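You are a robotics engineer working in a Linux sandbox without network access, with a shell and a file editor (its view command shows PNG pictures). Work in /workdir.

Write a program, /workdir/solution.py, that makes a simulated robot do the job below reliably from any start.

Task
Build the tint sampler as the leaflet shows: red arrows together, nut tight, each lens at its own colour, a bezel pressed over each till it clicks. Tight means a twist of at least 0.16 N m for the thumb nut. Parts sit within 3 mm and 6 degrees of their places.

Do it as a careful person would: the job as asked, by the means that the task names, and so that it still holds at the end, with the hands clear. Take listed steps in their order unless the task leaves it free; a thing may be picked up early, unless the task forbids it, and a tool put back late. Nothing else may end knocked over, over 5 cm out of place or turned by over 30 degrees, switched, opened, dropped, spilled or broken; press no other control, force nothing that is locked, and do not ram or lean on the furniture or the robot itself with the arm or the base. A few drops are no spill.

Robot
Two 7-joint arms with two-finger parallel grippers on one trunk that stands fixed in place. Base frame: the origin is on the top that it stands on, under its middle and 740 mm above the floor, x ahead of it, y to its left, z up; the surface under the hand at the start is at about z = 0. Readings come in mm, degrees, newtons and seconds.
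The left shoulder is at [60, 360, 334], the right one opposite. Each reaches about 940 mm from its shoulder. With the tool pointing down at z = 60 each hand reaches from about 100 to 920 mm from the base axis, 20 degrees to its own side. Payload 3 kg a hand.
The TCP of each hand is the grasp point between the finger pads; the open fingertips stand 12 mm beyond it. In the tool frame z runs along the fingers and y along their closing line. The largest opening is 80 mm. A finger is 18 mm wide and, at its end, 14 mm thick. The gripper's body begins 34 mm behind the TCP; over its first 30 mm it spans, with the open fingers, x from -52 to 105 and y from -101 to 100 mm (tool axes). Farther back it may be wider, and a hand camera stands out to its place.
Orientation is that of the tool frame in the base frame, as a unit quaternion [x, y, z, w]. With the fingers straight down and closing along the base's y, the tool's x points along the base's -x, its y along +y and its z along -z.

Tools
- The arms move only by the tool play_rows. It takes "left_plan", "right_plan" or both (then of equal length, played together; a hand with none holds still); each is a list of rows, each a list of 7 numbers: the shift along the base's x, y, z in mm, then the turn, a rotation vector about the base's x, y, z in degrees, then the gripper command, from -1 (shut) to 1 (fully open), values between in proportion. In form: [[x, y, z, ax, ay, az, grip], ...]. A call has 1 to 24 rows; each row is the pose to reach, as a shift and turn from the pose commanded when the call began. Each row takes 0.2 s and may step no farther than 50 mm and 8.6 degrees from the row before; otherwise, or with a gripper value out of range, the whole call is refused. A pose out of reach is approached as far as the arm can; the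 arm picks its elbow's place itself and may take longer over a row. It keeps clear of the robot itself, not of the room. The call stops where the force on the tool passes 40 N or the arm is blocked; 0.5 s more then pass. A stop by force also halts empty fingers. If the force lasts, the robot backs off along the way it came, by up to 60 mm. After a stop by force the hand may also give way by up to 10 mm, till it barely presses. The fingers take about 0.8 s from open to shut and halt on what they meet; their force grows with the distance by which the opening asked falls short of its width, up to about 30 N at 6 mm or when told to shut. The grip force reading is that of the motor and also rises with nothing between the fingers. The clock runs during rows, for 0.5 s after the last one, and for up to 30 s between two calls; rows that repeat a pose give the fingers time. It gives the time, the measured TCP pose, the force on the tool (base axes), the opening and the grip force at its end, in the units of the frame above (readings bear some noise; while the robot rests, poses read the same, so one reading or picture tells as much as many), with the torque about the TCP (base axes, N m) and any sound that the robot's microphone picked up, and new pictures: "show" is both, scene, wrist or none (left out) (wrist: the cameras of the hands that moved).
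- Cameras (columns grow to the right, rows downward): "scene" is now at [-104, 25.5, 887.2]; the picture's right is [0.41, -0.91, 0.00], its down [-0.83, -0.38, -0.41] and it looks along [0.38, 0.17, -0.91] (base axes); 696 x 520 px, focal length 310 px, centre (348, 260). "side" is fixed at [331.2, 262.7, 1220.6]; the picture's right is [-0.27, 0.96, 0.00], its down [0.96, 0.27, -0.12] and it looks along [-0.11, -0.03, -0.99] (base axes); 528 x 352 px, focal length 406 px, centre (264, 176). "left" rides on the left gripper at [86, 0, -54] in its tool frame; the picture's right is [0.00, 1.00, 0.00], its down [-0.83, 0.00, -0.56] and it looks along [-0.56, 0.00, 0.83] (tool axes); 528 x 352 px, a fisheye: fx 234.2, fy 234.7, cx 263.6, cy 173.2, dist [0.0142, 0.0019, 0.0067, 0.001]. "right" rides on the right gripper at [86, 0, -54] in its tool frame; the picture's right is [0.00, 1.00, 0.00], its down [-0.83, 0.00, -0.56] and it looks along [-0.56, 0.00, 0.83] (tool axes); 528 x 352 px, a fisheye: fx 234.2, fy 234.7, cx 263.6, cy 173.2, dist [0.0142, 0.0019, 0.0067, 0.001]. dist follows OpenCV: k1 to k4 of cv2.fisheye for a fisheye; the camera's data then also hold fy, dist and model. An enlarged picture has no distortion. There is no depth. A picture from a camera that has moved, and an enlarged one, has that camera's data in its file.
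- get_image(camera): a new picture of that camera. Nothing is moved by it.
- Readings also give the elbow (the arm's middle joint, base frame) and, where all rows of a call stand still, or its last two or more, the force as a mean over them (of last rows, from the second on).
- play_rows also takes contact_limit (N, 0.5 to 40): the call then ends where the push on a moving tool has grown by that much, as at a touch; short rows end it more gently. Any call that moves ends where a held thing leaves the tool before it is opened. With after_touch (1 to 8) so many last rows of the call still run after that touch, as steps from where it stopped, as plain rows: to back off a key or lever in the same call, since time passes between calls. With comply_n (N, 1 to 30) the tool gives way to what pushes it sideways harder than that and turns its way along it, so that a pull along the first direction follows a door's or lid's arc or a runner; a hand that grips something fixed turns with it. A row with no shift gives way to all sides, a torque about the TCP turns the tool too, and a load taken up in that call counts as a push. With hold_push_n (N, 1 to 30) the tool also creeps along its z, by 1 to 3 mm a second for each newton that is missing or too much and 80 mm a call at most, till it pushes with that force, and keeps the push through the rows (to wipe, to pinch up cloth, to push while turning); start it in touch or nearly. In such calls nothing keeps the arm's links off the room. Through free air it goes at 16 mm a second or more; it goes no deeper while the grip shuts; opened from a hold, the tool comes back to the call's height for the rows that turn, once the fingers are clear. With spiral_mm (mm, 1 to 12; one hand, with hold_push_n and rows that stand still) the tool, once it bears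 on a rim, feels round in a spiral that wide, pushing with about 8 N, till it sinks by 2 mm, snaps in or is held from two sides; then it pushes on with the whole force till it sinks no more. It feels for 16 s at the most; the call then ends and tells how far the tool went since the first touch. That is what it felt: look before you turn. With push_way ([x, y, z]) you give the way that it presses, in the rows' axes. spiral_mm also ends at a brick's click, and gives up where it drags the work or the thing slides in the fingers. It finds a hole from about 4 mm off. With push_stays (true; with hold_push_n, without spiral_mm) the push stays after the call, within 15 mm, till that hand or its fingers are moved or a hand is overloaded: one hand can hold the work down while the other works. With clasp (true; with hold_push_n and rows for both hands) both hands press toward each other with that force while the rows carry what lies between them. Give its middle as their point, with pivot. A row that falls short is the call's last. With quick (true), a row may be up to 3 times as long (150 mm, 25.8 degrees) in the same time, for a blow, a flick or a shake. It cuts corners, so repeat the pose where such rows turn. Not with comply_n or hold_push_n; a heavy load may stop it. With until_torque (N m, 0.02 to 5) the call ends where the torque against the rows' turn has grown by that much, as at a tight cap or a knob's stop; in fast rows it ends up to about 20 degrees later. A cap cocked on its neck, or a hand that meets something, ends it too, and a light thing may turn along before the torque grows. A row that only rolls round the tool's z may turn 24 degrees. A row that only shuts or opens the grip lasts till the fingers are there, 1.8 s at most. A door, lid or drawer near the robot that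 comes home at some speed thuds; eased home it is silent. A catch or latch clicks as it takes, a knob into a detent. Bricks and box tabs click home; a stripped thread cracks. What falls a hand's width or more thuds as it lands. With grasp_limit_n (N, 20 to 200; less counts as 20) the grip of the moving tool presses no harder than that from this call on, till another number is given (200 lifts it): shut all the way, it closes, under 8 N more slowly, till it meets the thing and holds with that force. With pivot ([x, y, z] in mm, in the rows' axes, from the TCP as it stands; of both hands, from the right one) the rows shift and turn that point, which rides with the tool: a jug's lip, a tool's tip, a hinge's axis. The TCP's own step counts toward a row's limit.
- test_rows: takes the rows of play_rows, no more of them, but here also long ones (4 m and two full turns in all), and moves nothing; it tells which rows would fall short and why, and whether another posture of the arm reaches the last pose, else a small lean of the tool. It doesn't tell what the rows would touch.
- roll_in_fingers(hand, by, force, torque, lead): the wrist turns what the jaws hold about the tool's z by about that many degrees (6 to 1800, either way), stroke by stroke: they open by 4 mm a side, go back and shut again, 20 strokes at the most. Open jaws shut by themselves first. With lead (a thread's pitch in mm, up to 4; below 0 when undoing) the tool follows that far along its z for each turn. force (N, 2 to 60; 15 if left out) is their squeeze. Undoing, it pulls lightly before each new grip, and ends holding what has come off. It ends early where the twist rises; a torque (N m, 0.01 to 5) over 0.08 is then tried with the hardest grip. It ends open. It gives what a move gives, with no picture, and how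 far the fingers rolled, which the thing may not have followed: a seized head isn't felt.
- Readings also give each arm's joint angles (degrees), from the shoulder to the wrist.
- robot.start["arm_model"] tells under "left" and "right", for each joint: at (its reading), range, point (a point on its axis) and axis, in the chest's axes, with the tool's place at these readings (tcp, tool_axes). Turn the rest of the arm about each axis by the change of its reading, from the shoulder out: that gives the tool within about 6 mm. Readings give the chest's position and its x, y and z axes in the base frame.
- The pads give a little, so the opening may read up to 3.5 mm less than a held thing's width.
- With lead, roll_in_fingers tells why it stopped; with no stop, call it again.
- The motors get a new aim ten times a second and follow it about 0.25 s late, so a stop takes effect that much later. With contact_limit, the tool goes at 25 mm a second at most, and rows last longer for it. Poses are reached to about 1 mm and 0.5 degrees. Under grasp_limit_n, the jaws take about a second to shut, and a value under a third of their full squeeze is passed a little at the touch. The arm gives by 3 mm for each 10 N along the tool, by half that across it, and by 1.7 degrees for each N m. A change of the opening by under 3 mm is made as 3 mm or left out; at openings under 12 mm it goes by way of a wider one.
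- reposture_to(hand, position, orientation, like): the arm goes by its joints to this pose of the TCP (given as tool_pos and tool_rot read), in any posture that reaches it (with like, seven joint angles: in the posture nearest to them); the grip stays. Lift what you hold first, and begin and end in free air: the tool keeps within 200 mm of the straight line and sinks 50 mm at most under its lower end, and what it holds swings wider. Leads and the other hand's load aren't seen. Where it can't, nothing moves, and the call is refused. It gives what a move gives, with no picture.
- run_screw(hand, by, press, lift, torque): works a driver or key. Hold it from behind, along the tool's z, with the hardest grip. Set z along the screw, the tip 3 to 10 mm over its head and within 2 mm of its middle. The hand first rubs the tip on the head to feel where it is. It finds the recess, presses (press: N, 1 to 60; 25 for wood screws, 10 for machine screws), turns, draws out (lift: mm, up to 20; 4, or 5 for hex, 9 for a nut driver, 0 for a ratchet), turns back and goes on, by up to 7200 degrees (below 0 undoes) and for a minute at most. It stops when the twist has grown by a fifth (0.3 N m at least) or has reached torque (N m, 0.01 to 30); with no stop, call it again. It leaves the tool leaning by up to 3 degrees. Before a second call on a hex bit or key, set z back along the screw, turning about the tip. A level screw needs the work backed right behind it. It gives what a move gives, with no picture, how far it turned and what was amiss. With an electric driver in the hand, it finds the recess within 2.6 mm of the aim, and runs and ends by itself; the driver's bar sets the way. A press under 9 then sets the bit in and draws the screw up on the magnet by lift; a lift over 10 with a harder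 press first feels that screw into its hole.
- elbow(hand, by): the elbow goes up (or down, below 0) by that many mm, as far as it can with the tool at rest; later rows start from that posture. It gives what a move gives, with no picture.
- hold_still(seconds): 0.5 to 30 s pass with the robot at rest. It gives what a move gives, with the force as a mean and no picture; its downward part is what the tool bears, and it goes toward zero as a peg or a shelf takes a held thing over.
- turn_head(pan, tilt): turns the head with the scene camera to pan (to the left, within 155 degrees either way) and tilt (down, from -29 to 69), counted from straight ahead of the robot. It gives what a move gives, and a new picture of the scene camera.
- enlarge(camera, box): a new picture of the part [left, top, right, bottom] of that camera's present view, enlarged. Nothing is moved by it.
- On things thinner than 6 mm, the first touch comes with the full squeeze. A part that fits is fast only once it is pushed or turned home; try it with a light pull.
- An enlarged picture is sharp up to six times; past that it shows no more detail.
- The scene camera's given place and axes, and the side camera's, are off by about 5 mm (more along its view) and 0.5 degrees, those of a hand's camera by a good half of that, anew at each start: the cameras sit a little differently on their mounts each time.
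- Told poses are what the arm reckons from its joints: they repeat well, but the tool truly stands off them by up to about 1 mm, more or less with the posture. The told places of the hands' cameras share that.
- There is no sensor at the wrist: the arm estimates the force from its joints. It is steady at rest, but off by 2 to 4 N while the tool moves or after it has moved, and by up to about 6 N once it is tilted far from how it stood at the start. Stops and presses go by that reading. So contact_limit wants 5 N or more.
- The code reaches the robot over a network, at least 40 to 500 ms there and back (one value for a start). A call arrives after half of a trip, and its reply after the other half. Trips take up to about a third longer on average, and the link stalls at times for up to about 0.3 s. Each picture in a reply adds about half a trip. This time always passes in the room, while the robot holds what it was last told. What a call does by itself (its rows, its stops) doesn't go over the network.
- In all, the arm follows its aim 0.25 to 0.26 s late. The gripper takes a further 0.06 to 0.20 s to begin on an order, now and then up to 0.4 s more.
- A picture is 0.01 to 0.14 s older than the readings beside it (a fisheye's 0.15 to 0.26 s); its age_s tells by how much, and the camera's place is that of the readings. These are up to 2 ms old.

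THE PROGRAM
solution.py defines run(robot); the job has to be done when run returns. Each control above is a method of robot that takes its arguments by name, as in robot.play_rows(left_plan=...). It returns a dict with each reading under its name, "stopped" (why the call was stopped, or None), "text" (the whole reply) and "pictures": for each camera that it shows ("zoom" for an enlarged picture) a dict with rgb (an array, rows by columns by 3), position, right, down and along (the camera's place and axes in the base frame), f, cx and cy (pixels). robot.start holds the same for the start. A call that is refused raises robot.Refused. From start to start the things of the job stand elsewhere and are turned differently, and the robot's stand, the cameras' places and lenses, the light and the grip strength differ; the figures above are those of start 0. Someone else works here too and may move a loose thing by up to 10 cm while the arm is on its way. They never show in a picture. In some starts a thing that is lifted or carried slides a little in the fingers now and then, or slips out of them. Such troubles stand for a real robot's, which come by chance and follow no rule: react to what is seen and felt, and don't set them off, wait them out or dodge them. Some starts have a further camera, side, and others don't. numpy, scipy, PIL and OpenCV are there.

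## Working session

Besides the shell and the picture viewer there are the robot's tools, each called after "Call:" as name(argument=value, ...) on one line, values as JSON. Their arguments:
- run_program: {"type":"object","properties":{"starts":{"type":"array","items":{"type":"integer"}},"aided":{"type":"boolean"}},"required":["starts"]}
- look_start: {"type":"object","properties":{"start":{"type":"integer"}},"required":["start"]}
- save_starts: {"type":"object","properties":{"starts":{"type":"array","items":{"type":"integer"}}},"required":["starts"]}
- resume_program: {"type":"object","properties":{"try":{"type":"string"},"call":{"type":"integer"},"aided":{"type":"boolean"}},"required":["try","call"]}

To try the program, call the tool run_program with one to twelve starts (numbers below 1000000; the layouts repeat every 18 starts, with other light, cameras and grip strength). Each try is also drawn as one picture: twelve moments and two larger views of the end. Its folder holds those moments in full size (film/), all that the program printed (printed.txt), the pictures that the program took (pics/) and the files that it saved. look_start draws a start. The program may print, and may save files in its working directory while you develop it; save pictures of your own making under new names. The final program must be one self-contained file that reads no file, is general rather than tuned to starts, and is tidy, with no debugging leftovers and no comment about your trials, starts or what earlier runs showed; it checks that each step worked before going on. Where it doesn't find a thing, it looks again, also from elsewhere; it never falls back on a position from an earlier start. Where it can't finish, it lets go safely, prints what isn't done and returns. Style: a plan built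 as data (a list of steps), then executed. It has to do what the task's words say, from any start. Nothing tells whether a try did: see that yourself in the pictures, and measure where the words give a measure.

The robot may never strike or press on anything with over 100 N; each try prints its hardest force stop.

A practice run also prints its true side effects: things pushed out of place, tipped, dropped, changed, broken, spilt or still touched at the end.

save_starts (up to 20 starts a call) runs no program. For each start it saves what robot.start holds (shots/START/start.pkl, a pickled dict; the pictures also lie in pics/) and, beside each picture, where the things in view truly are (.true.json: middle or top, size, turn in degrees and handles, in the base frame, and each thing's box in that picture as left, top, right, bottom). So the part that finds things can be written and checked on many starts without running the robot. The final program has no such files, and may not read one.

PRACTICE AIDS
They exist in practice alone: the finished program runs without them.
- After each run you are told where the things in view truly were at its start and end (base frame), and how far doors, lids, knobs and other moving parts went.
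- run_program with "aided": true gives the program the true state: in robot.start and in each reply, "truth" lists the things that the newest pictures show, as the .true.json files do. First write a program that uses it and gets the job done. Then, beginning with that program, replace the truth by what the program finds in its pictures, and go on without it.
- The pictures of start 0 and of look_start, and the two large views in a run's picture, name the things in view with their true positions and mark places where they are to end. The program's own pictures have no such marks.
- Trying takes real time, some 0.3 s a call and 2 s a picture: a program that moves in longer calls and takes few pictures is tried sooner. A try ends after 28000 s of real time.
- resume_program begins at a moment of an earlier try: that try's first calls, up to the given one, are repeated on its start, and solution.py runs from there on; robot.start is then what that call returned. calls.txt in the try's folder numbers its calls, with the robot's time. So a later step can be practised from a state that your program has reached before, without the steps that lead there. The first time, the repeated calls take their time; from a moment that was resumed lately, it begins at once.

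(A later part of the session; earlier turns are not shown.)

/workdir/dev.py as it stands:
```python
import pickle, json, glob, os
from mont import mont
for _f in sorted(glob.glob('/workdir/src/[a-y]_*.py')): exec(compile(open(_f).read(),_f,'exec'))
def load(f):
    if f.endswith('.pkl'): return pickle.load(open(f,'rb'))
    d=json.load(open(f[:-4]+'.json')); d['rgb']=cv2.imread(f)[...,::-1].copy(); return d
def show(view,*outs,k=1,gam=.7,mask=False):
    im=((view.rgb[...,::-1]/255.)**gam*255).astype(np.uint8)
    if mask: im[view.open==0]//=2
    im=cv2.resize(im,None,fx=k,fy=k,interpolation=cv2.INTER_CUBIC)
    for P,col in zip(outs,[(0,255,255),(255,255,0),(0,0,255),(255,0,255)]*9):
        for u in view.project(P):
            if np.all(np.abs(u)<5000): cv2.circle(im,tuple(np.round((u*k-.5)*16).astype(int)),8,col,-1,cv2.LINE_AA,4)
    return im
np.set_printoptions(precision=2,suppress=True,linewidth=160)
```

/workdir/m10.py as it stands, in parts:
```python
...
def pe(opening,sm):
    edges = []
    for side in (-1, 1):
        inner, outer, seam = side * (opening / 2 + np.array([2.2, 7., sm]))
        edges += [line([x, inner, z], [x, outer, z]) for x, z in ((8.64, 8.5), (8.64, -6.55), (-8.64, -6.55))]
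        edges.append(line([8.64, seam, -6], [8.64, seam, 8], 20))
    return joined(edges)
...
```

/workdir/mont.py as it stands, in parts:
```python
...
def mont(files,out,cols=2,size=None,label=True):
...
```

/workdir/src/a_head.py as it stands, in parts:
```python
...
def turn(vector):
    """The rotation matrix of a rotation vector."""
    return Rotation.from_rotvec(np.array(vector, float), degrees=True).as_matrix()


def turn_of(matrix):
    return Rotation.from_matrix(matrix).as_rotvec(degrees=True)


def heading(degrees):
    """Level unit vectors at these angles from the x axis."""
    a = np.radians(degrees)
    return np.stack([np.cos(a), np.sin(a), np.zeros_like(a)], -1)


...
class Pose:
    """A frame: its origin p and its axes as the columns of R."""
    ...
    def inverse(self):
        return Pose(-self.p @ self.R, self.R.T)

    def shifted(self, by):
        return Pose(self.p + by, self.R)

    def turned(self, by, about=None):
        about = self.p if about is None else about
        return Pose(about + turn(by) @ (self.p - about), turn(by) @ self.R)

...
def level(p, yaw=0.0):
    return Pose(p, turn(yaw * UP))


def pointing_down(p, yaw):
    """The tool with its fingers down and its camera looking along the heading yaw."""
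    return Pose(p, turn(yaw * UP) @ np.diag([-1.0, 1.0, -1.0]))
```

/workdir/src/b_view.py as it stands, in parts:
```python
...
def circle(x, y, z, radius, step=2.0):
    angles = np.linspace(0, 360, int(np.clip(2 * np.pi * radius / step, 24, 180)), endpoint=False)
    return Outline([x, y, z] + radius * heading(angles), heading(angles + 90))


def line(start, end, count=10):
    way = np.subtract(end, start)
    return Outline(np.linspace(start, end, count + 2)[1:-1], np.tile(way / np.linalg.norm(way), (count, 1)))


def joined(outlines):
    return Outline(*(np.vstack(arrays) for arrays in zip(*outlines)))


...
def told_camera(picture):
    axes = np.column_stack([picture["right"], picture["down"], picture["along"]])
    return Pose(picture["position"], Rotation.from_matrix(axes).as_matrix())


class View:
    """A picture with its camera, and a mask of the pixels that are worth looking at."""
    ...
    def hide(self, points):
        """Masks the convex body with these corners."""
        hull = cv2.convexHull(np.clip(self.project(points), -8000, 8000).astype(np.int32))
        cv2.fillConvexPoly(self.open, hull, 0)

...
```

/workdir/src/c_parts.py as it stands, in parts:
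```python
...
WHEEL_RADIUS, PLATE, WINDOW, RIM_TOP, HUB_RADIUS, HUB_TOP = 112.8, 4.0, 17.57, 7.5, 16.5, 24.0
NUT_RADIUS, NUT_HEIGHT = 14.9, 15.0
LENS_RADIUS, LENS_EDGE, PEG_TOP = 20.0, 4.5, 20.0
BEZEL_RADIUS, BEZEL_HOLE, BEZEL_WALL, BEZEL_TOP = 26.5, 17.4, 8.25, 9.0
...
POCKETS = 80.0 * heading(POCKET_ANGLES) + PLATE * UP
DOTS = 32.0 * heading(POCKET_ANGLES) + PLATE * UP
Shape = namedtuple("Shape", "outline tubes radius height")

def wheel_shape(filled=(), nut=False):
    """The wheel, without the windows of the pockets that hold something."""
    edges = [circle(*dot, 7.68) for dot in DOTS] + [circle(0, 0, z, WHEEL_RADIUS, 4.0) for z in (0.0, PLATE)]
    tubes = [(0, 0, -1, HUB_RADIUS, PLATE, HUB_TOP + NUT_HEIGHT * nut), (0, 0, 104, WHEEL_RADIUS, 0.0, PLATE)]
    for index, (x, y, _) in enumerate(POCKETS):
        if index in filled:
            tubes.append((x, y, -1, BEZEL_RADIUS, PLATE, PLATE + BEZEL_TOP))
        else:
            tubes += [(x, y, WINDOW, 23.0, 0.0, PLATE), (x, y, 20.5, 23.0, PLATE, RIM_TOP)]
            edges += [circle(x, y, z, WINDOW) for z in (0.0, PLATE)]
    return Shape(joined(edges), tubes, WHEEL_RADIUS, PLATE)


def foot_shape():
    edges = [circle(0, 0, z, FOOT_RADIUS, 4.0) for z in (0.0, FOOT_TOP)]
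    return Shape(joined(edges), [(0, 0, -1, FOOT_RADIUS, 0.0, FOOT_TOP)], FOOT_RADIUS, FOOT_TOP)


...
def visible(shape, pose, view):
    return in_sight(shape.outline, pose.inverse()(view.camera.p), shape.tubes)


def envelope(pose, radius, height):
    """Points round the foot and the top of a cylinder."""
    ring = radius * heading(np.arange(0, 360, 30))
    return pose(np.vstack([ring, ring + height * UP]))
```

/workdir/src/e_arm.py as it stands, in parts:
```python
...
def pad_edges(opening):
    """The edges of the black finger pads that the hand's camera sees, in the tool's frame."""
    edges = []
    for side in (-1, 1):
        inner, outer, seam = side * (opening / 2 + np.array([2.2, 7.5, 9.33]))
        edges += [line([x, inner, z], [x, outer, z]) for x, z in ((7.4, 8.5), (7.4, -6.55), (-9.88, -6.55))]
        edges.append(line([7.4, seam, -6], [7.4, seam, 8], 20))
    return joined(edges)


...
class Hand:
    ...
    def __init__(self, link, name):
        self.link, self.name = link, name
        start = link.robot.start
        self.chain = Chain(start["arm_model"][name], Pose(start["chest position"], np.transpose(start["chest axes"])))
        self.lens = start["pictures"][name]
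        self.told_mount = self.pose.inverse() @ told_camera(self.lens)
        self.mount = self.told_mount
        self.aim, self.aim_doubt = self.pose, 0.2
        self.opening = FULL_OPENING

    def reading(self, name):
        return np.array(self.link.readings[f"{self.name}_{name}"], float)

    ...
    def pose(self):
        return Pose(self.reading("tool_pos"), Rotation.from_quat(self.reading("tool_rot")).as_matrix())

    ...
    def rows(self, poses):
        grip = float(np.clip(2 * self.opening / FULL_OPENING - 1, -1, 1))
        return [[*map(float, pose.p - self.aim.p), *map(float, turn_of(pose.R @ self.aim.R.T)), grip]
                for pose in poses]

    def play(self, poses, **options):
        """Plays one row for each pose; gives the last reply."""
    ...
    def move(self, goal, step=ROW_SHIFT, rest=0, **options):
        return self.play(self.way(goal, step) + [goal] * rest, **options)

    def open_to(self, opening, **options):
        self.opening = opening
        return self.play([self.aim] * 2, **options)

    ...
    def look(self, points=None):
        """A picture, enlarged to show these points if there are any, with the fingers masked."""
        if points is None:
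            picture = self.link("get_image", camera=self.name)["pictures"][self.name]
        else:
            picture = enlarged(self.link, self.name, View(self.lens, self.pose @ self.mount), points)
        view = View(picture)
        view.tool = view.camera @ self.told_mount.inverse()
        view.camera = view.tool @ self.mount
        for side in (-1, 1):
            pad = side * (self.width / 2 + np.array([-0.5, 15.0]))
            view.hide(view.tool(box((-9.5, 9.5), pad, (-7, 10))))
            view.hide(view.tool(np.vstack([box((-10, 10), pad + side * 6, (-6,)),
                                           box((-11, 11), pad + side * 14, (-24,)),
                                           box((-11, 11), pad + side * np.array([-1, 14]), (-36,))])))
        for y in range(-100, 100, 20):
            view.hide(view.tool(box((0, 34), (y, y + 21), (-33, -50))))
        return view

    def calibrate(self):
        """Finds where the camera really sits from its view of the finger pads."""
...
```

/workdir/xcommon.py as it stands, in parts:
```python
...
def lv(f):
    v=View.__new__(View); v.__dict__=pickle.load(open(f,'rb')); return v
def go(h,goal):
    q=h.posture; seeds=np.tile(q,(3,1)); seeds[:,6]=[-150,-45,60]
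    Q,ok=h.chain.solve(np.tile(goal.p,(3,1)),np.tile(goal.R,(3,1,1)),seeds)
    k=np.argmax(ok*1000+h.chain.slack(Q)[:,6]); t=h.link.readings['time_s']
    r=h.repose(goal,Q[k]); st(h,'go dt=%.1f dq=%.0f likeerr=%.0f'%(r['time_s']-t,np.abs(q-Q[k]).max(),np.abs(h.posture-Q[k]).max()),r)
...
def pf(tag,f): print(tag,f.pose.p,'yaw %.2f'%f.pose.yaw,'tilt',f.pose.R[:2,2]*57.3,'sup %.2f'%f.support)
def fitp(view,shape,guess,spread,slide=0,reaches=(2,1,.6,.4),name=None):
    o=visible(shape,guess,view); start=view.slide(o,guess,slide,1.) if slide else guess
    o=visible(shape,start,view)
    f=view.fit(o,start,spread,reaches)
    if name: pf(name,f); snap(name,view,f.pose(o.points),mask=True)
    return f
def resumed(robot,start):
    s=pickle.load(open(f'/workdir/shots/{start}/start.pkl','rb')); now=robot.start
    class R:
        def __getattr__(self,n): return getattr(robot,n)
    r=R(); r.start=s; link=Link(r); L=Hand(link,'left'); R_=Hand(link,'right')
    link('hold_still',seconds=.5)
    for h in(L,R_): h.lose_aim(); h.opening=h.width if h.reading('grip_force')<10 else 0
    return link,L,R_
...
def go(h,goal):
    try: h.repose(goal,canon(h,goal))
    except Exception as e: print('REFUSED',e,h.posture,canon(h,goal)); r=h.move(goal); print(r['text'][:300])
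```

View /workdir/v/a.png

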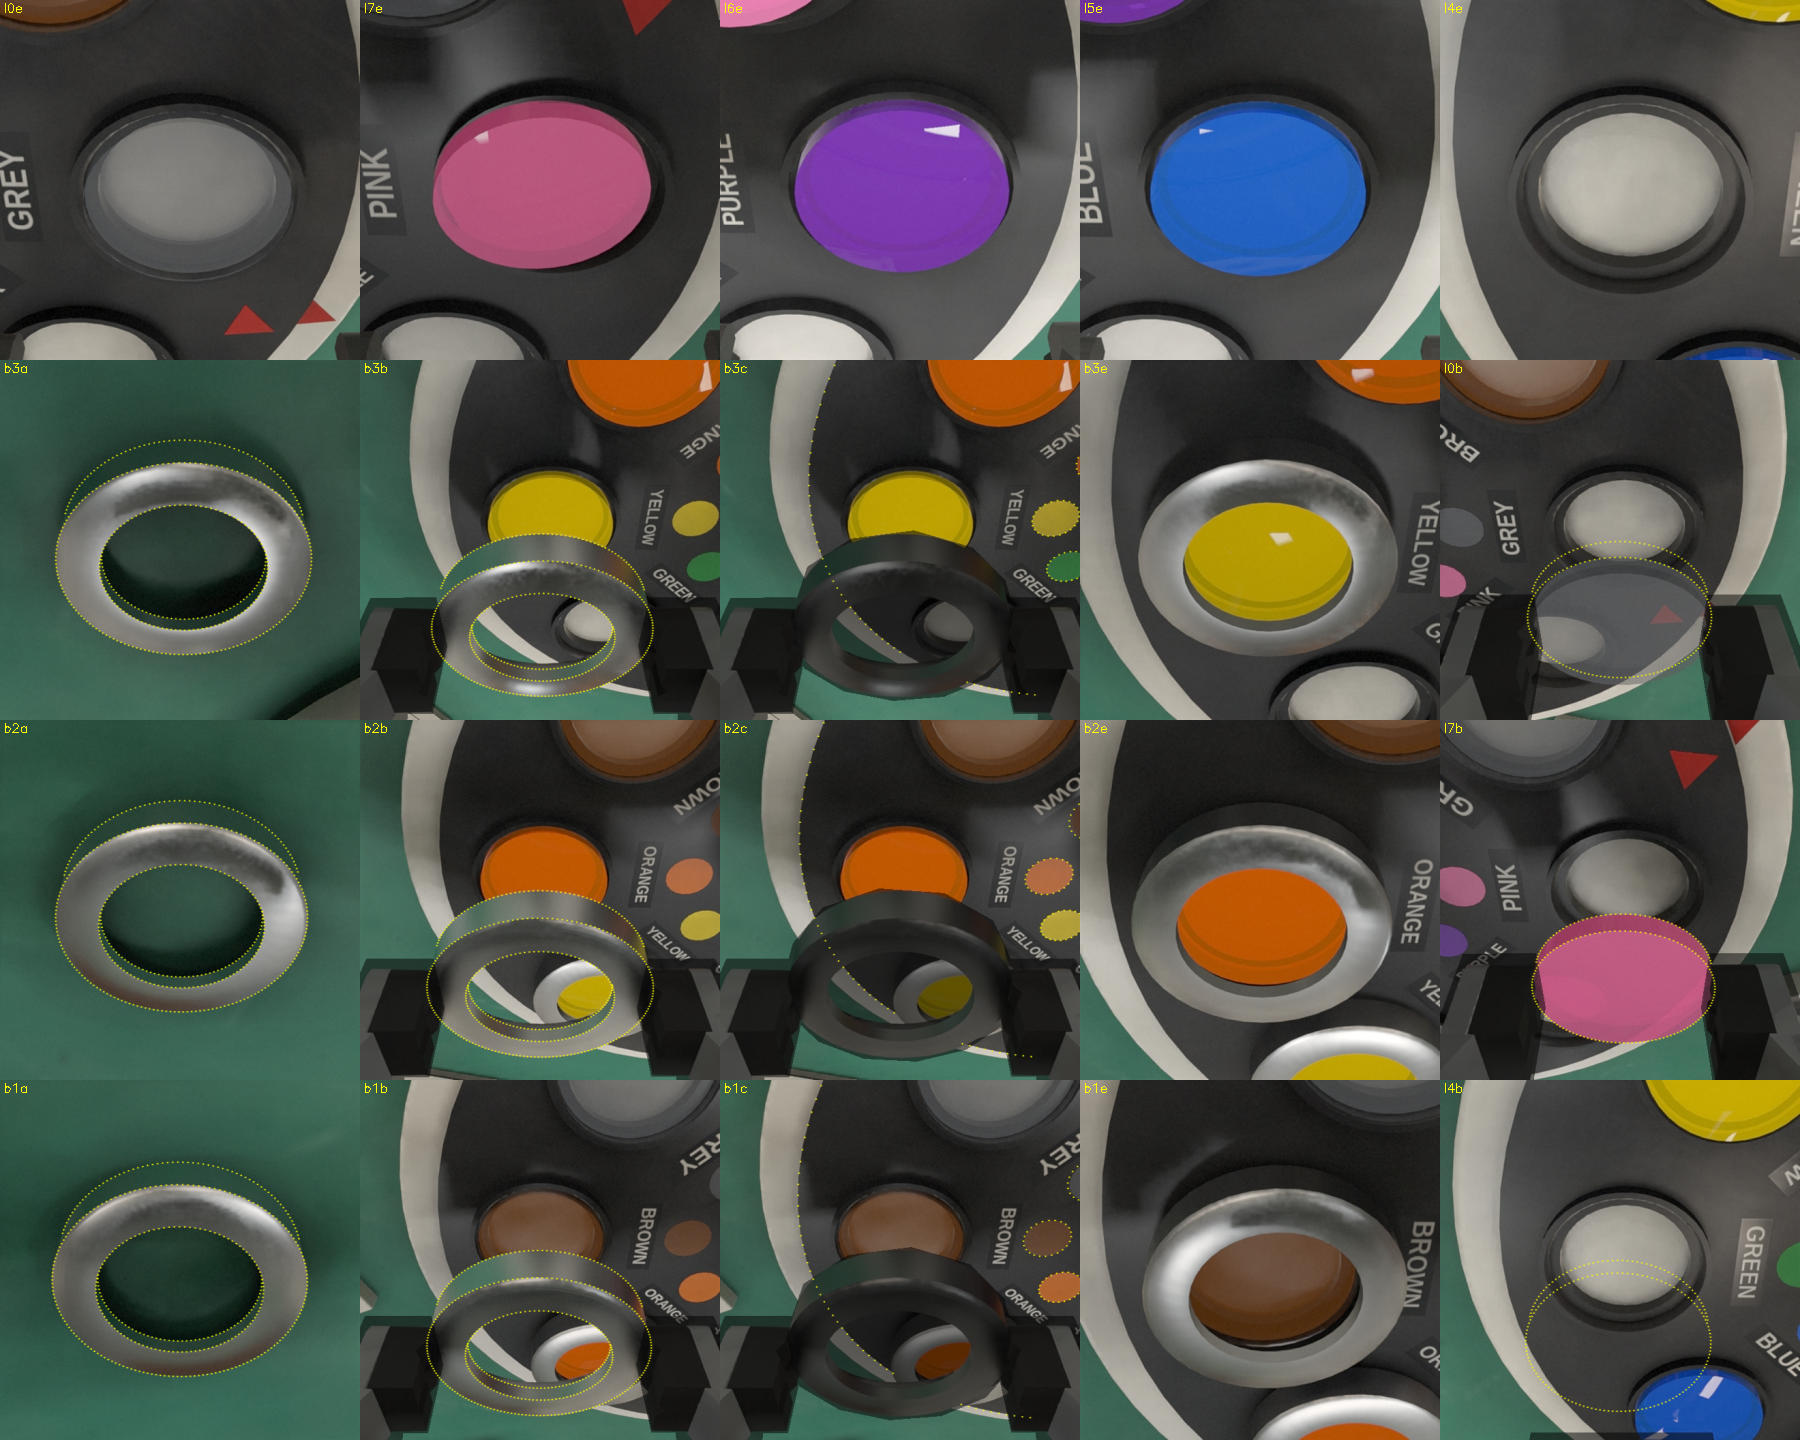

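```bash
cd /workdir; grep -n -B3 "488.8" runs/013_start2/calls.txt; grep -B3 "415.6" runs/013_start2/calls.txt
python3 - <<'EOF'
s=open('src/c_parts.py').read()
a=s.index('def wheel_shape'); b=s.index('def foot_shape')
s=s[:a]+'''def wheel_shape(covered=(), nut=False):
    """The wheel, with bezels on the covered pockets."""
    edges = [circle(*dot, 7.68) for dot in DOTS] + [circle(0, 0, z, WHEEL_RADIUS, 4.0) for z in (0.0, PLATE)]
    tubes = [(0, 0, -1, HUB_RADIUS, PLATE, HUB_TOP + NUT_HEIGHT * nut), (0, 0, 104, WHEEL_RADIUS, 0.0, PLATE)]
    for index, (x, y, _) in enumerate(POCKETS):
        if index in covered:
            tubes.append((x, y, -1, BEZEL_RADIUS, PLATE, PLATE + BEZEL_WALL))
            edges += [circle(x, y, PLATE + BEZEL_WALL, BEZEL_RADIUS), circle(x, y, PLATE + BEZEL_TOP, BEZEL_HOLE)]
        else:
            tubes += [(x, y, WINDOW, RIM_RADIUS, 0.0, PLATE), (x, y, 20.5, RIM_RADIUS, PLATE, RIM_TOP)]
            edges += [circle(x, y, z, WINDOW) for z in (0.0, PLATE)] + [circle(x, y, RIM_TOP, RIM_RADIUS, 3.0)]
    return Shape(joined(edges), tubes, WHEEL_RADIUS, PLATE)


'''+s[b:]
s=s.replace("NUT_RADIUS, NUT_HEIGHT =","RIM_RADIUS = 22.9\nNUT_RADIUS, NUT_HEIGHT =")
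open('src/c_parts.py','w').write(s)
EOF
cat > m11.py <<'EOF'
exec(open('/workdir/xcommon.py').read())
ims=[]
for n,cov,k in(('b3c',[],3),('b2c',[3],2),('b1c',[3],1),('l7e',[],7),('l0e',[],0),('l4e',[],4)):
    v=lv(f'runs/013_start2/{n}.pkl'); W=level([340.3,180,22.8],178.4)
    f=fitp(v,wheel_shape(cov,True),W,[1.5,1.5,.7,.1,.1,1]); pf(n,f); print('   ',f.pose(POCKETS[k]))
    ims.append(show(v,f.pose(visible(wheel_shape(cov,True),f.pose,v).points),gam=.5))
mont(ims,'v/a.png',3,600)
EOF
python3 m11.py
```

```text
282-282 485.1 s reposture_to
283-283 486.4 s play_rows
284-284 486.7 s enlarge
285:285 488.8 s play_rows
237 411.7 s reposture_to
238 413.3 s play_rows
239 413.6 s enlarge
240 415.6 s play_rows
b3c [340.28 179.21  23.04] yaw 178.04 tilt [-0.01 -0.  ] sup 0.63
    [413.1  146.09  27.05]
b2c [340.02 179.37  22.8 ] yaw 177.65 tilt [-0.  0.] sup 0.67
    [367.58 104.27  26.8 ]
b1c [339.96 180.62  22.81] yaw 177.69 tilt [0.   0.01] sup 0.75
    [306.39 108.    26.83]
l7e [340.84 179.66  22.5 ] yaw 177.89 tilt [0.01 0.01] sup 0.37
    [268.1  212.98  26.5 ]
l0e [341.23 180.19  22.63] yaw 177.92 tilt [ 0.01 -0.01] sup 0.58
    [266.26 152.28  26.64]
l4e [341.32 178.61  23.54] yaw 179.55 tilt [-0.01 -0.01] sup 0.22
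    [415.47 208.65  27.56]
```

View /workdir/v/a.png

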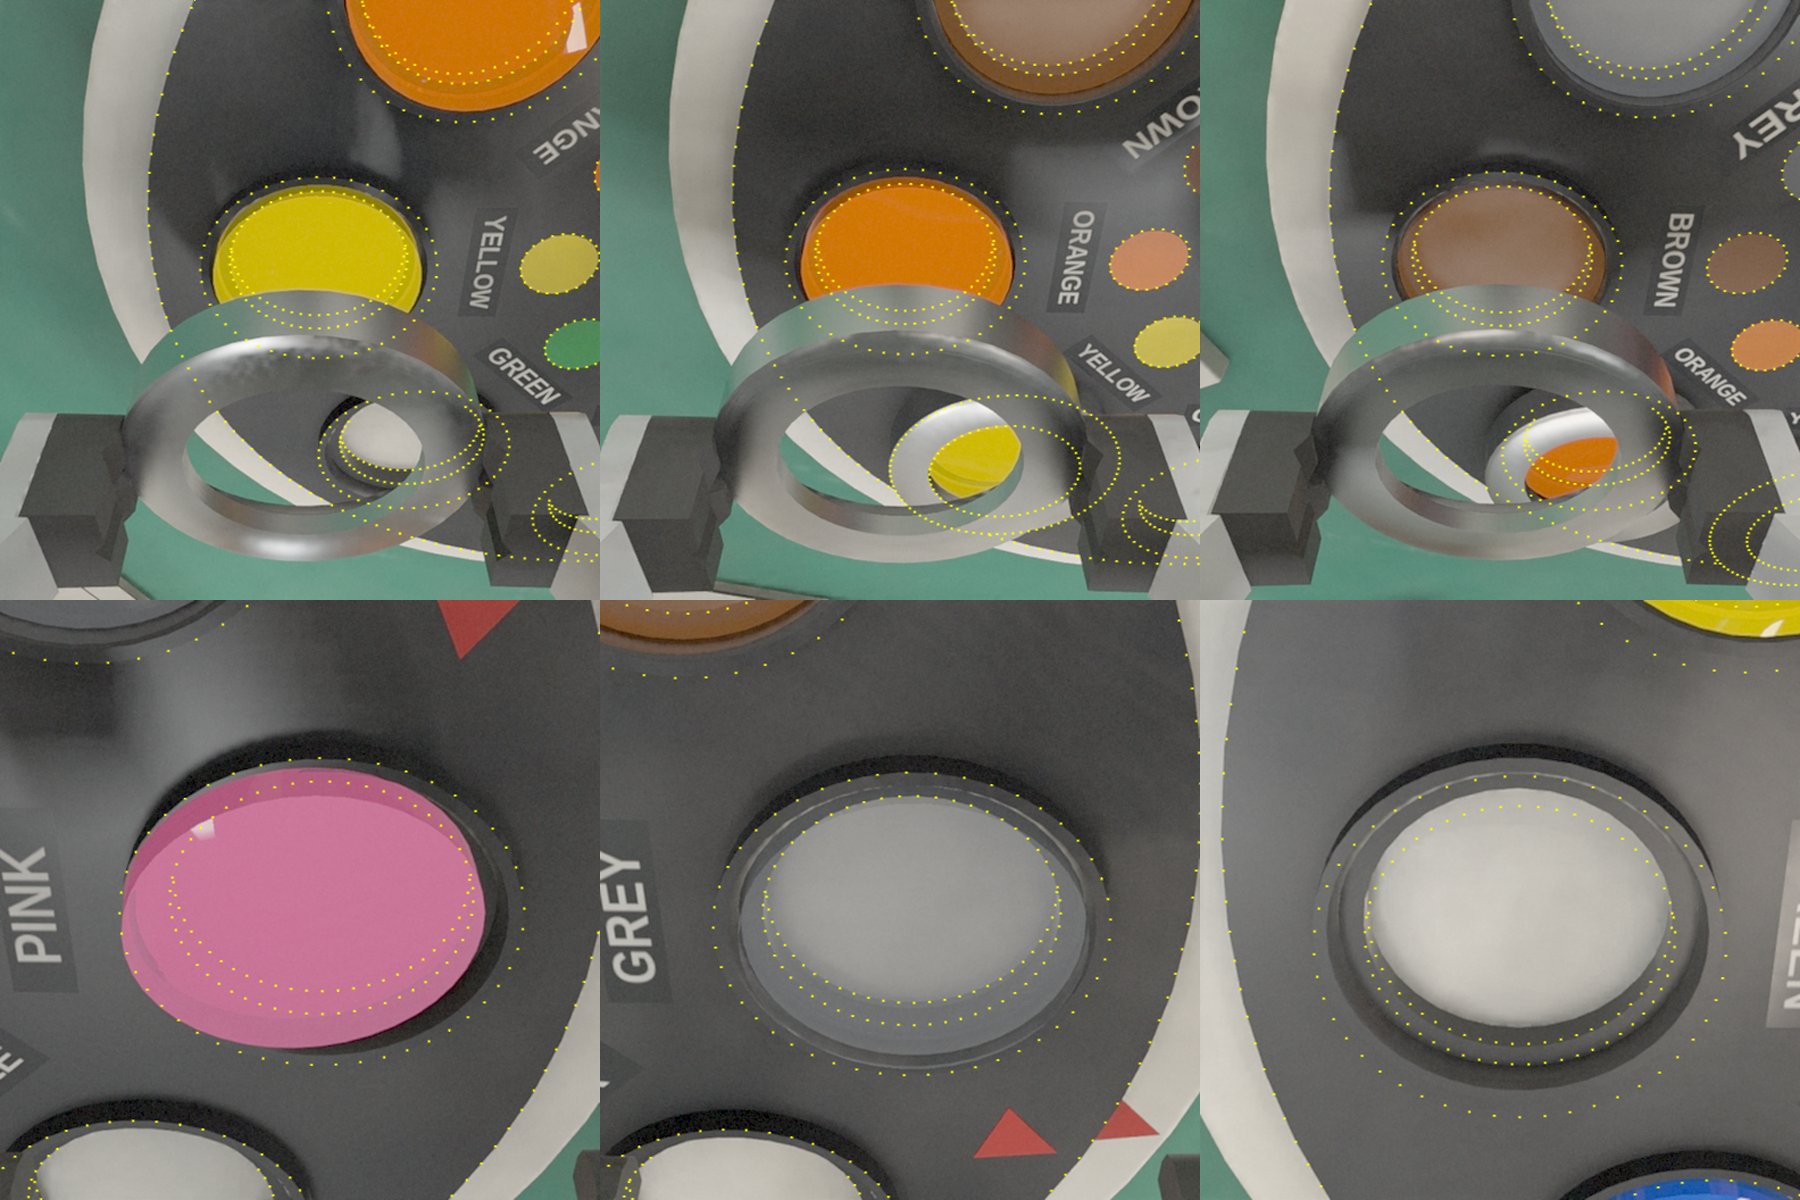

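```bash
cd /workdir; cat >> xcommon.py <<'EOF'
def capture(h,kind,k,held,W,z0,z1,offs,modes):
    Rm=h.aim.R; done=[]
    for mode in modes:
        out=[]
        for off in offs:
            P=W(POCKETS[k]); h.move(Pose(P+36*UP-Rm@held.p,Rm),rest=2)
            v=h.look(np.vstack([envelope(level(P),50,5),envelope(h.pose@held,30,9)]))
            f=fitp(v,SHAPES[kind],v.tool@held,[1.5,1.5,.7,1,1,.1]); held=v.tool.inverse()@f.pose; v.hide(envelope(f.pose,SHAPES[kind].radius+1,9))
            W=fitp(v,wheel_shape([],True),W,[1.5,1.5,.7,.1,.1,1]).pose; P=W(POCKETS[k])
            t=P+Rm@[*off,0]; at=lambda z: Pose(t+z*UP-Rm@held.p,Rm)
            h.move(at(z0+2),12)
            n=24; rows=[]
            for i in range(n):
                s=i/(n-1); env=min(1,(1-s)*3,i/2); z=z0+(z1-z0)*min(1,s*1.6)
                rows.append(at(z).shifted(mode[0]*env*heading(60.*i)).turned(UP*mode[1]*env*np.sin(i*np.pi/2.5)))
            h.play(rows); e=(h.pose(held.p)-P)@Rm*[1,1,-1]
            out.append(f'{off}:({e[0]:.1f},{e[1]:.1f},{e[2]:.1f}|{h.reading("wrist_force")[2]:.0f}N,y{W.yaw:.1f})')
            h.move(at(8),4)
        print(mode,' '.join(out),'held',held.p,'%.1f'%held.tilt,W.p)
EOF
cat > solution.py <<'EOF'
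exec(open('/workdir/xcommon.py').read())
def run(robot):
    link,L,R=resumed(robot,2); h=R; h.aim=pointing_down(h.pose.p,h.pose.yaw+180)
    mr=pickle.load(open('/workdir/runs/010_start2/mounts.pkl','rb'))[1]; h.mount=Pose([85.79,.36,-53.32],mr['R'])
    W=level([340.3,179.2,23],178.1); held=h.pose.inverse()@level(h.pose([-1.09,-.12,14.64]))
    capture(h,'bezel',3,held,W,4,-.5,[(0,0),(1,0),(-1,0),(0,1),(0,-1),(1.7,0),(0,1.7),(-1.2,-1.2)],[(0,0),(1.3,0),(0,4),(2,3)])
EOF
```

```text
(no output)
```

Call:
resume_program(try="013_start2", call=284)

```text
start 2: the program ran to its end; ended at 816 s after 161 calls; force stops 0; side effects: ts bezel0 is still touched; picture: runs/014_start2/film.png
truly, at the start (base frame, mm): sampler foot middle [340.0, 180.0, 29.0], turned -90.0 degrees; lens wheel middle [403.0, 507.0, 12.0], turned 179.0 degrees; tinted lens disc middle [300.0, -85.0, 23.0], turned -90.0 degrees; tinted lens disc middle [227.0, -151.0, 23.0], turned -88.0 degrees; tinted lens disc middle [301.0, -226.0, 23.0], turned -88.0 degrees; tinted lens disc middle [238.0, -11.0, 23.0], turned -113.0 degrees; tinted lens disc middle [227.0, -228.0, 23.0], turned -94.0 degrees; tinted lens disc middle [296.0, -158.0, 23.0], turned -81.0 degrees; tinted lens disc middle [230.0, -85.0, 23.0], turned -99.0 degrees; tinted lens disc middle [300.0, -15.0, 23.0], turned -90.0 degrees; thumb nut middle [455.0, 336.0, 8.0], turned -85.0 degrees; bezel ring middle [399.0, 6.0, 5.0], turned -5.0 degrees; bezel ring middle [129.0, 68.0, 5.0], turned -114.0 degrees; bezel ring middle [401.0, -324.0, 5.0], turned 94.0 degrees; bezel ring middle [399.0, -107.0, 5.0], turned 165.0 degrees; bezel ring middle [490.0, -15.0, 5.0], turned 155.0 degrees
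truly, at the end (base frame, mm): sampler foot middle [340.0, 179.0, 29.0], turned -91.0 degrees; lens wheel middle [340.0, 179.0, 34.0], turned -93.0 degrees; tinted lens disc middle [265.0, 153.0, 29.0], turned -90.0 degrees; tinted lens disc middle [305.0, 107.0, 29.0], turned -88.0 degrees; tinted lens disc middle [366.0, 103.0, 29.0], turned -95.0 degrees; tinted lens disc middle [413.0, 144.0, 29.0], turned -131.0 degrees; tinted lens disc middle [245.0, -235.0, 20.0], turned -128.0 degrees; tinted lens disc middle [376.0, 251.0, 29.0], turned -79.0 degrees; tinted lens disc middle [315.0, 255.0, 29.0], turned -104.0 degrees; tinted lens disc middle [270.0, 211.0, 31.0], turned -97.0 degrees; thumb nut middle [340.0, 179.0, 54.0], turned -101.0 degrees; bezel ring middle [414.0, 142.0, 38.0], turned -8.0 degrees; bezel ring middle [129.0, 68.0, 5.0], turned -114.0 degrees; bezel ring middle [401.0, -324.0, 5.0], turned 94.0 degrees; bezel ring middle [399.0, -107.0, 5.0], turned 165.0 degrees; bezel ring middle [490.0, -15.0, 5.0], turned 155.0 degrees
(0, 0) (0, 0):(-0.5,-0.2,2.7|8N,y178.0) (1, 0):(0.3,-0.3,2.8|8N,y178.1) (-1, 0):(-1.6,-0.3,2.7|8N,y178.1) (0, 1):(-0.6,1.5,1.5|6N,y178.4) (0, -1):(-1.0,-1.1,2.8|8N,y177.8) (1.7, 0):(0.9,-0.1,2.5|9N,y177.7) (0, 1.7):(-0.3,1.5,0.7|5N,y177.7) (-1.2, -1.2):(-1.7,-0.9,2.7|8N,y177.0) held [-1.15 -0.05 14.17] 0.5 [340.67 178.92  23.01]
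(1.3, 0) (0, 0):(-1.0,1.1,0.8|2N,y177.0) (1, 0):(-1.0,1.0,0.8|4N,y176.9) (-1, 0):(-1.4,1.0,1.3|5N,y176.9) (0, 1):(-0.9,1.3,0.6|3N,y177.0) (0, -1):(-1.1,1.3,1.5|5N,y176.9) (1.7, 0):(0.4,-0.4,2.7|7N,y176.9) (0, 1.7):(-0.7,0.9,1.1|5N,y176.9) (-1.2, -1.2):(-2.1,0.8,1.6|4N,y176.8) held [-1.27 -0.07 13.89] 0.8 [340.62 178.49  23.03]
(0, 4) (0, 0):(-0.4,1.7,0.6|4N,y177.2) (1, 0):(-0.3,1.2,0.9|4N,y176.8) (-1, 0):(-1.3,1.2,0.7|4N,y176.8) (0, 1):(-1.0,1.6,0.8|6N,y176.7) (0, -1):(-1.1,1.4,0.6|3N,y176.8) (1.7, 0):(-0.3,1.4,1.4|2N,y176.7) (0, 1.7):(-0.8,1.4,0.8|3N,y176.6) (-1.2, -1.2):(-2.2,-1.5,2.8|7N,y176.5) held [-1.42 -0.07 13.64] 0.8 [340.99 178.08  22.92]
(2, 3) (0, 0):(-1.2,1.3,0.8|4N,y176.5) (1, 0):(-1.0,1.5,0.8|4N,y176.5) (-1, 0):(-1.6,1.6,0.7|3N,y176.5) (0, 1):(-1.0,1.3,0.6|3N,y176.5) (0, -1):(-1.4,1.2,1.4|4N,y176.5) (1.7, 0):(-0.5,1.2,1.4|3N,y176.5) (0, 1.7):(-1.3,1.5,0.8|3N,y176.5) (-1.2, -1.2):(-2.4,1.1,1.7|3N,y176.5) held [-1.19 -0.07 13.59] 0.5 [340.99 177.8   22.75]
```

```bash
cd /workdir; cat > solution.py <<'EOF'
exec(open('/workdir/xcommon.py').read())
def run(robot):
    link,L,R=resumed(robot,2); h=R; h.aim=pointing_down(h.pose.p,h.pose.yaw+180)
    mr=pickle.load(open('/workdir/runs/010_start2/mounts.pkl','rb'))[1]; h.mount=Pose([85.79,.36,-53.32],mr['R'])
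    W=level([340.3,179.2,23],178.1); held=h.pose.inverse()@level(h.pose([-1.09,-.12,14.64])); Rm=h.aim.R; P=W(POCKETS[3])
    at=lambda z: Pose(P+z*UP-Rm@held.p,Rm)
    def look(n):
        v=h.look(np.vstack([envelope(W.shifted(30*heading(-20)),85,5),envelope(h.pose@held,30,9)]))
        f=fitp(v,SHAPES['bezel'],v.tool@held,[1.5,1.5,.7,1,1,.1]); v.hide(envelope(f.pose,27.5,9))
        g=fitp(v,wheel_shape([],True),W,[1.5,1.5,1.5,.3,.3,1],name=n)
        print('    pocket',g.pose(POCKETS[3]),'bezel',f.pose.p,'held',(v.tool.inverse()@f.pose).p,'tool',v.tool.p-h.pose.p,turn_of(v.tool.R@Rm.T),h.reading('wrist_force'))
    for z in (80,36,20,8):
        h.move(at(z),rest=2); look(f'h{z}')
    h.play([at(4-min(4.5,i*.3)).turned(UP*4*np.sin(i*np.pi/2.5)*(i<21)) for i in range(24)]); look('in')
    h.move(at(8),4,rest=2); look('u8'); h.move(at(36),rest=2); look('u36')
EOF
```

```text
(no output)
```

Call:
resume_program(try="013_start2", call=284)

```text
start 2: the program ran to its end; ended at 505 s after 15 calls; force stops 0; side effects: ts bezel0 is still touched; picture: runs/015_start2/film.png
truly, at the start (base frame, mm): sampler foot middle [340.0, 180.0, 29.0], turned -90.0 degrees; lens wheel middle [403.0, 507.0, 12.0], turned 179.0 degrees; tinted lens disc middle [300.0, -85.0, 23.0], turned -90.0 degrees; tinted lens disc middle [227.0, -151.0, 23.0], turned -88.0 degrees; tinted lens disc middle [301.0, -226.0, 23.0], turned -88.0 degrees; tinted lens disc middle [238.0, -11.0, 23.0], turned -113.0 degrees; tinted lens disc middle [227.0, -228.0, 23.0], turned -94.0 degrees; tinted lens disc middle [296.0, -158.0, 23.0], turned -81.0 degrees; tinted lens disc middle [230.0, -85.0, 23.0], turned -99.0 degrees; tinted lens disc middle [300.0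, -15.0, 23.0], turned -90.0 degrees; thumb nut middle [455.0, 336.0, 8.0], turned -85.0 degrees; bezel ring middle [399.0, 6.0, 5.0], turned -5.0 degrees; bezel ring middle [129.0, 68.0, 5.0], turned -114.0 degrees; bezel ring middle [401.0, -324.0, 5.0], turned 94.0 degrees; bezel ring middle [399.0, -107.0, 5.0], turned 165.0 degrees; bezel ring middle [490.0, -15.0, 5.0], turned 155.0 degrees
truly, at the end (base frame, mm): sampler foot middle [340.0, 180.0, 29.0], turned -90.0 degrees; lens wheel middle [340.0, 180.0, 34.0], turned -93.0 degrees; tinted lens disc middle [265.0, 153.0, 29.0], turned -91.0 degrees; tinted lens disc middle [306.0, 108.0, 29.0], turned -88.0 degrees; tinted lens disc middle [367.0, 105.0, 29.0], turned -89.0 degrees; tinted lens disc middle [412.0, 146.0, 29.0], turned -118.0 degrees; tinted lens disc middle [245.0, -235.0, 20.0], turned -128.0 degrees; tinted lens disc middle [374.0, 253.0, 29.0], turned -85.0 degrees; tinted lens disc middle [313.0, 256.0, 29.0], turned -103.0 degrees; tinted lens disc middle [269.0, 211.0, 31.0], turned -92.0 degrees; thumb nut middle [340.0, 180.0, 54.0], turned -101.0 degrees; bezel ring middle [413.0, 145.0, 67.0], turned -6.0 degrees; bezel ring middle [129.0, 68.0, 5.0], turned -114.0 degrees; bezel ring middle [401.0, -324.0, 5.0], turned 94.0 degrees; bezel ring middle [399.0, -107.0, 5.0], turned 165.0 degrees; bezel ring middle [490.0, -15.0, 5.0], turned 155.0 degrees
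h80 [340.47 179.51  22.9 ] yaw 177.96 tilt [0.11 0.08] sup 0.72
    pocket [413.25 146.28  26.81] bezel [414.27 144.99 107.46] held [-1.24 -0.09 14.39] tool [ 1.07 -1.52  0.04] [ 0.49 -0.02 -0.06] [-0.4 -0.1 -0.8]
h36 [340.52 179.42  23.23] yaw 178.03 tilt [0.06 0.05] sup 0.73
    pocket [413.34 146.28  27.19] bezel [414.79 145.23  63.46] held [-1.23 -0.04 14.41] tool [ 1.14 -1.6   0.46] [ 0.5  -0.03 -0.04] [-1.1 -0.5  0.2]
h20 [340.55 179.54  22.87] yaw 178.01 tilt [ 0.09 -0.03] sup 0.68
    pocket [413.35 146.37  26.74] bezel [414.36 144.67  47.33] held [-1.33 -0.05 14.4 ] tool [ 1.17 -1.54  0.12] [ 0.47 -0.02 -0.07] [-0.3 -0.2  0.1]
h8 [340.57 179.42  23.  ] yaw 178.02 tilt [ 0.06 -0.06] sup 0.70
    pocket [413.38 146.27  26.89] bezel [414.51 144.91  35.37] held [-1.27  0.08 14.49] tool [ 1.15 -1.7   0.05] [ 0.49 -0.03 -0.04] [-0.9 -0.1  1.2]
in [341.09 178.89  22.98] yaw 178.11 tilt [ 0.07 -0.03] sup 0.69
    pocket [413.96 145.85  26.88] bezel [414.12 145.87  27.75] held [-1.35 -0.   14.39] tool [ 1.2  -1.72  0.24] [ 0.26 -0.2  -0.04] [-2.   2.   2.2]
u8 [340.67 178.99  23.03] yaw 177.47 tilt [ 0.07 -0.02] sup 0.71
    pocket [413.17 145.14  26.93] bezel [414.41 145.48  34.99] held [-1.34  0.02 14.52] tool [ 0.73 -1.72  0.3 ] [ 0.24 -0.17 -0.01] [-0.1 -0.5 -1.1]
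u36 [340.81 179.11  23.03] yaw 177.47 tilt [0.06 0.07] sup 0.73
    pocket [413.3  145.27  26.99] bezel [414.26 144.93  63.28] held [-1.34 -0.05 14.4 ] tool [ 1.32 -1.23  0.38] [ 0.23 -0.16 -0.01] [-0.6 -0.1  0.3]
```

```bash
cd /workdir; python3 - <<'EOF'
s=open('src/e_arm.py').read()
s=s.replace("((7.4, 8.5), (7.4, -6.55), (-9.88, -6.55))","((8.64, 8.5), (8.64, -6.55), (-8.64, -6.55))").replace("line([7.4, seam, -6], [7.4, seam, 8], 20)","line([8.64, seam, -6], [8.64, seam, 8], 20)")
s=s.replace("""        self.told_mount = self.pose.inverse() @ told_camera(self.lens)
        self.mount = self.told_mount
""","""        self.mount = self.pose.inverse() @ told_camera(self.lens)
""").replace("""        view = View(picture)
        view.tool = view.camera @ self.told_mount.inverse()
        view.camera = view.tool @ self.mount
""","""        view = View(picture, self.pose @ self.mount)
        view.tool, view.told = self.pose, told_camera(picture)
""")
open('src/e_arm.py','w').write(s)
EOF
python3 - <<'EOF'
exec(open('/workdir/xcommon.py').read())
for i in range(18):
    s=load(f'/workdir/shots/{i}/start.pkl'); out=[]
    for n in('left','right'):
        m=Pose(s[n+'_tool_pos'],Rotation.from_quat(s[n+'_tool_rot']).as_matrix()).inverse()@told_camera(s['pictures'][n])
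        nom=turn([0,-34,0])@np.array([[0,-1,0],[1,0,0],[0,0,1.]]); out+=[m.p,turn_of(m.R@nom.T)]
    print(i,*out)
EOF
cat > solution.py <<'EOF'
exec(open('/workdir/xcommon.py').read())
def run(robot):
    link,L,R=resumed(robot,2)
    W=level([340,180,22],179); P=W(POCKETS[3])
    for h,t in((L,'p'),(R,'q')):
        go(h,pointing_down([380,180,130],0)); h.open_to(80); h.move(pointing_down([380,180,110],0),rest=2)
        print('cal',h.calibrate(),h.mount.p)
        for z in (200,85):
          for i,yaw in enumerate((0,90,180,270)):
            go(h,pointing_down(P+UP*(z+20),yaw)); h.move(pointing_down(P+UP*(z-15),yaw),rest=2)
            v=h.look(envelope(W,113,5)); fitp(v,wheel_shape([],True),W,[3,3,3,.5,.5,1],0,(3,2,1,.6,.4),name=f'{t}{z}_{i}'); m=v.tool.inverse()@v.told; print('      told',m.p,turn_of(m.R@h.mount.R.T))
            h.move(pointing_down(P+UP*(z+20),yaw))
        if h is L: L.move(L.aim.shifted(UP*150)); go(L,pointing_down([150,720,330],70))
EOF
```

```text
0 [ 87.11  -0.53 -53.93] [ 0.03 -0.21  0.08] [ 87.    -1.13 -54.  ] [-0.08 -0.1   0.09]
1 [ 85.59  -0.67 -54.07] [ 0.1  -0.23 -0.03] [ 84.9  -0.1 -53.9] [ 0.03 -0.27  0.02]
2 [ 84.9   -0.36 -53.7 ] [-0.07 -0.17  0.05] [ 84.31  -0.1  -53.73] [-0.09 -0.21  0.02]
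3 [ 87.3  -0.9 -53.7] [-0.02 -0.21 -0.03] [ 87.11  -1.33 -53.83] [-0.06 -0.27  0.04]
4 [ 86.    1.1 -53.7] [-0.01 -0.11 -0.  ] [ 86.7   1.4 -53.6] [-0.03 -0.18 -0.01]
5 [ 87.09  -0.17 -53.97] [-0.01 -0.2   0.05] [ 87.21  -0.9  -54.03] [ 0.02 -0.24  0.02]
6 [ 87.6   1.3 -53.3] [ 0.03 -0.18 -0.06] [ 87.4   1.2 -53.6] [ 0.06 -0.2  -0.05]
7 [ 86.   -1.3 -53.8] [-0.02 -0.27  0.08] [ 85.3  -1.2 -53.9] [-0.03 -0.29  0.08]
8 [ 86.5  -0.9 -53.8] [-0.05 -0.13 -0.02] [ 85.81  -1.27 -53.93] [-0.02 -0.18 -0.08]
9 [ 85.6  -1.1 -53.8] [ 0.08 -0.22 -0.03] [ 85.   -0.5 -53.9] [ 0.06 -0.21 -0.01]
10 [ 87.1   -0.87 -53.7 ] [ 0.07 -0.24 -0.05] [ 87.2  -1.5 -53.8] [-0.   -0.29 -0.05]
11 [ 86.7    0.43 -53.8 ] [-0.06 -0.28 -0.09] [ 87.4   0.2 -53.9] [-0.07 -0.24 -0.02]
12 [ 85.1   -0.37 -54.  ] [-0.11 -0.27 -0.15] [ 84.7   0.  -53.8] [-0.09 -0.26 -0.1 ]
13 [ 86.3   1.  -53.8] [-0.07 -0.25 -0.05] [ 87.     1.37 -53.7 ] [-0.05 -0.2   0.03]
14 [ 87.1   0.  -53.5] [ 0.03 -0.25 -0.06] [ 87.6   -0.34 -54.1 ] [ 0.07 -0.22 -0.16]
15 [ 86.5   1.2 -53.7] [ 0.04 -0.2   0.03] [ 87.1   0.9 -53.9] [ 0.02 -0.15  0.04]
16 [ 85.3    0.17 -53.7 ] [ 0.06 -0.22  0.06] [ 85.1   0.8 -53.8] [ 0.02 -0.23 -0.02]
17 [ 87.11   0.9  -53.83] [-0.06 -0.26  0.05] [ 87.81   0.17 -53.82] [-0.08 -0.25  0.03]
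```

Call:
resume_program(try="008_start2", call=80)

```text
start 2: the program ran to its end; ended at 282 s after 76 calls; force stops 0; side effects: none; picture: runs/016_start2/film.png
truly, at the start (base frame, mm): sampler foot middle [340.0, 180.0, 29.0], turned -90.0 degrees; lens wheel middle [403.0, 507.0, 12.0], turned 179.0 degrees; tinted lens disc middle [300.0, -85.0, 23.0], turned -90.0 degrees; tinted lens disc middle [227.0, -151.0, 23.0], turned -88.0 degrees; tinted lens disc middle [301.0, -226.0, 23.0], turned -88.0 degrees; tinted lens disc middle [238.0, -11.0, 23.0], turned -113.0 degrees; tinted lens disc middle [227.0, -228.0, 23.0], turned -94.0 degrees; tinted lens disc middle [296.0, -158.0, 23.0], turned -81.0 degrees; tinted lens disc middle [230.0, -85.0, 23.0], turned -99.0 degrees; tinted lens disc middle [300.0, -15.0, 23.0], turned -90.0 degrees; thumb nut middle [455.0, 336.0, 8.0], turned -85.0 degrees; bezel ring middle [399.0, 6.0, 5.0], turned -5.0 degrees; bezel ring middle [129.0, 68.0, 5.0], turned -114.0 degrees; bezel ring middle [401.0, -324.0, 5.0], turned 94.0 degrees; bezel ring middle [399.0, -107.0, 5.0], turned 165.0 degrees; bezel ring middle [490.0, -15.0, 5.0], turned 155.0 degrees
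truly, at the end (base frame, mm): sampler foot middle [340.0, 180.0, 29.0], turned -90.0 degrees; lens wheel middle [340.0, 180.0, 34.0], turned -91.0 degrees; tinted lens disc middle [300.0, -85.0, 23.0], turned -90.0 degrees; tinted lens disc middle [227.0, -151.0, 23.0], turned -88.0 degrees; tinted lens disc middle [301.0, -226.0, 23.0], turned -88.0 degrees; tinted lens disc middle [238.0, -11.0, 23.0], turned -113.0 degrees; tinted lens disc middle [227.0, -228.0, 23.0], turned -94.0 degrees; tinted lens disc middle [296.0, -158.0, 23.0], turned -81.0 degrees; tinted lens disc middle [230.0, -85.0, 23.0], turned -99.0 degrees; tinted lens disc middle [300.0, -15.0, 23.0], turned -90.0 degrees; thumb nut middle [340.0, 180.0, 54.0], turned -101.0 degrees; bezel ring middle [399.0, 6.0, 5.0], turned -5.0 degrees; bezel ring middle [129.0, 68.0, 5.0], turned -114.0 degrees; bezel ring middle [401.0, -324.0, 5.0], turned 94.0 degrees; bezel ring middle [399.0, -107.0, 5.0], turned 165.0 degrees; bezel ring middle [490.0, -15.0, 5.0], turned 155.0 degrees
cal 0.82 [ 85.24  -1.39 -55.03]
p200_0 [338.94 180.77  21.04] yaw 178.80 tilt [ 0.12 -0.1 ] sup 0.31
      told [ 85.02  -0.45 -53.76] [-0.15 -0.01  0.1 ]
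p200_1 [338.83 177.33  23.37] yaw 179.04 tilt [-0.03  0.33] sup 0.68
      told [ 86.55  -1.22 -53.74] [-0.06 -0.17  0.01]
p200_2 [342.15 179.2   23.23] yaw 179.05 tilt [-0.44  0.01] sup 0.74
      told [ 87.39   0.43 -53.87] [0.1  0.01 0.01]
p200_3 [340.48 181.99  23.19] yaw 179.13 tilt [-0.08  0.05] sup 0.59
      told [ 85.55   1.24 -53.74] [0.07 0.23 0.04]
p85_0 [338.69 180.8   21.53] yaw 179.06 tilt [-0.11 -0.05] sup 0.55
      told [ 84.9   -0.48 -53.8 ] [-0.07  0.08  0.  ]
REFUSED it found no way there; nothing moved [ 27.2   0.4   3.8 154.2  -0.4  25.5  31.4] [ 30.32   0.36   0.64 154.21   0.01  25.42 117.5 ]
time_s: 201.8
left_tool_pos: [413.0, 148.3, 130.6]
left_tool_rot: [0.708, -0.706, 0.001, -0.001]
left_wrist_force: [-0.9, -0.3, -1.1]
left_wrist_torque: [0.17, 0.01, 0.2]
left_width: 80.0
left_grip_force: 0.1
left_joint angles: [121.5, 18.7, -84.3, 152.2, 37.5, 31.4, 94.5]
left_elbow: [72.9, 224.1, 
p85_1 [339.19 178.63  23.12] yaw 178.89 tilt [-0.29 -0.16] sup 0.48
      told [ 86.7  -1.4 -53.4] [-0.14 -0.14 -0.03]
p85_2 [341.3  179.24  23.64] yaw 179.04 tilt [-0.04 -0.12] sup 0.64
      told [ 87.51   0.4  -53.73] [ 0.07 -0.02  0.  ]
p85_3 [340.55 181.2   21.57] yaw 179.12 tilt [-0.15  0.02] sup 0.51
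      told [ 85.65   1.1  -53.56] [ 0.03  0.17 -0.  ]
cal 1.0 [ 86.98   0.4  -53.29]
q200_0 [339.08 179.67  22.81] yaw 179.35 tilt [ 0.1  -0.02] sup 0.89
      told [ 84.19   0.06 -53.54] [-0.08  0.07 -0.03]
q200_1 [338.69 179.32  22.32] yaw 179.40 tilt [0.19 0.17] sup 0.86
      told [ 85.95  -1.68 -54.14] [ 0.07 -0.06  0.03]
q200_2 [338.89 178.69  22.19] yaw 179.40 tilt [-0.04  0.3 ] sup 0.86
      told [ 88.19   0.06 -53.65] [0.27 0.   0.05]
q200_3 [339.48 179.45  22.43] yaw 179.40 tilt [-0.13 -0.11] sup 0.87
      told [ 86.25   1.5  -53.96] [0.09 0.16 0.02]
q85_0 [339.38 179.48  22.69] yaw 179.37 tilt [ 0.18 -0.02] sup 0.77
      told [ 84.41   0.24 -53.93] [-0.06  0.03 -0.03]
q85_1 [338.65 179.27  22.74] yaw 179.45 tilt [0.25 0.17] sup 0.81
      told [ 86.02  -1.89 -53.83] [ 0.08 -0.15  0.08]
q85_2 [338.9  179.33  22.34] yaw 179.35 tilt [-0.03  0.25] sup 0.78
      told [ 88.39   0.   -53.78] [ 0.25 -0.07 -0.01]
q85_3 [339.31 179.06  22.45] yaw 179.43 tilt [-0.2  -0.13] sup 0.71
      told [ 86.42   1.92 -54.02] [0.1  0.12 0.09]
```

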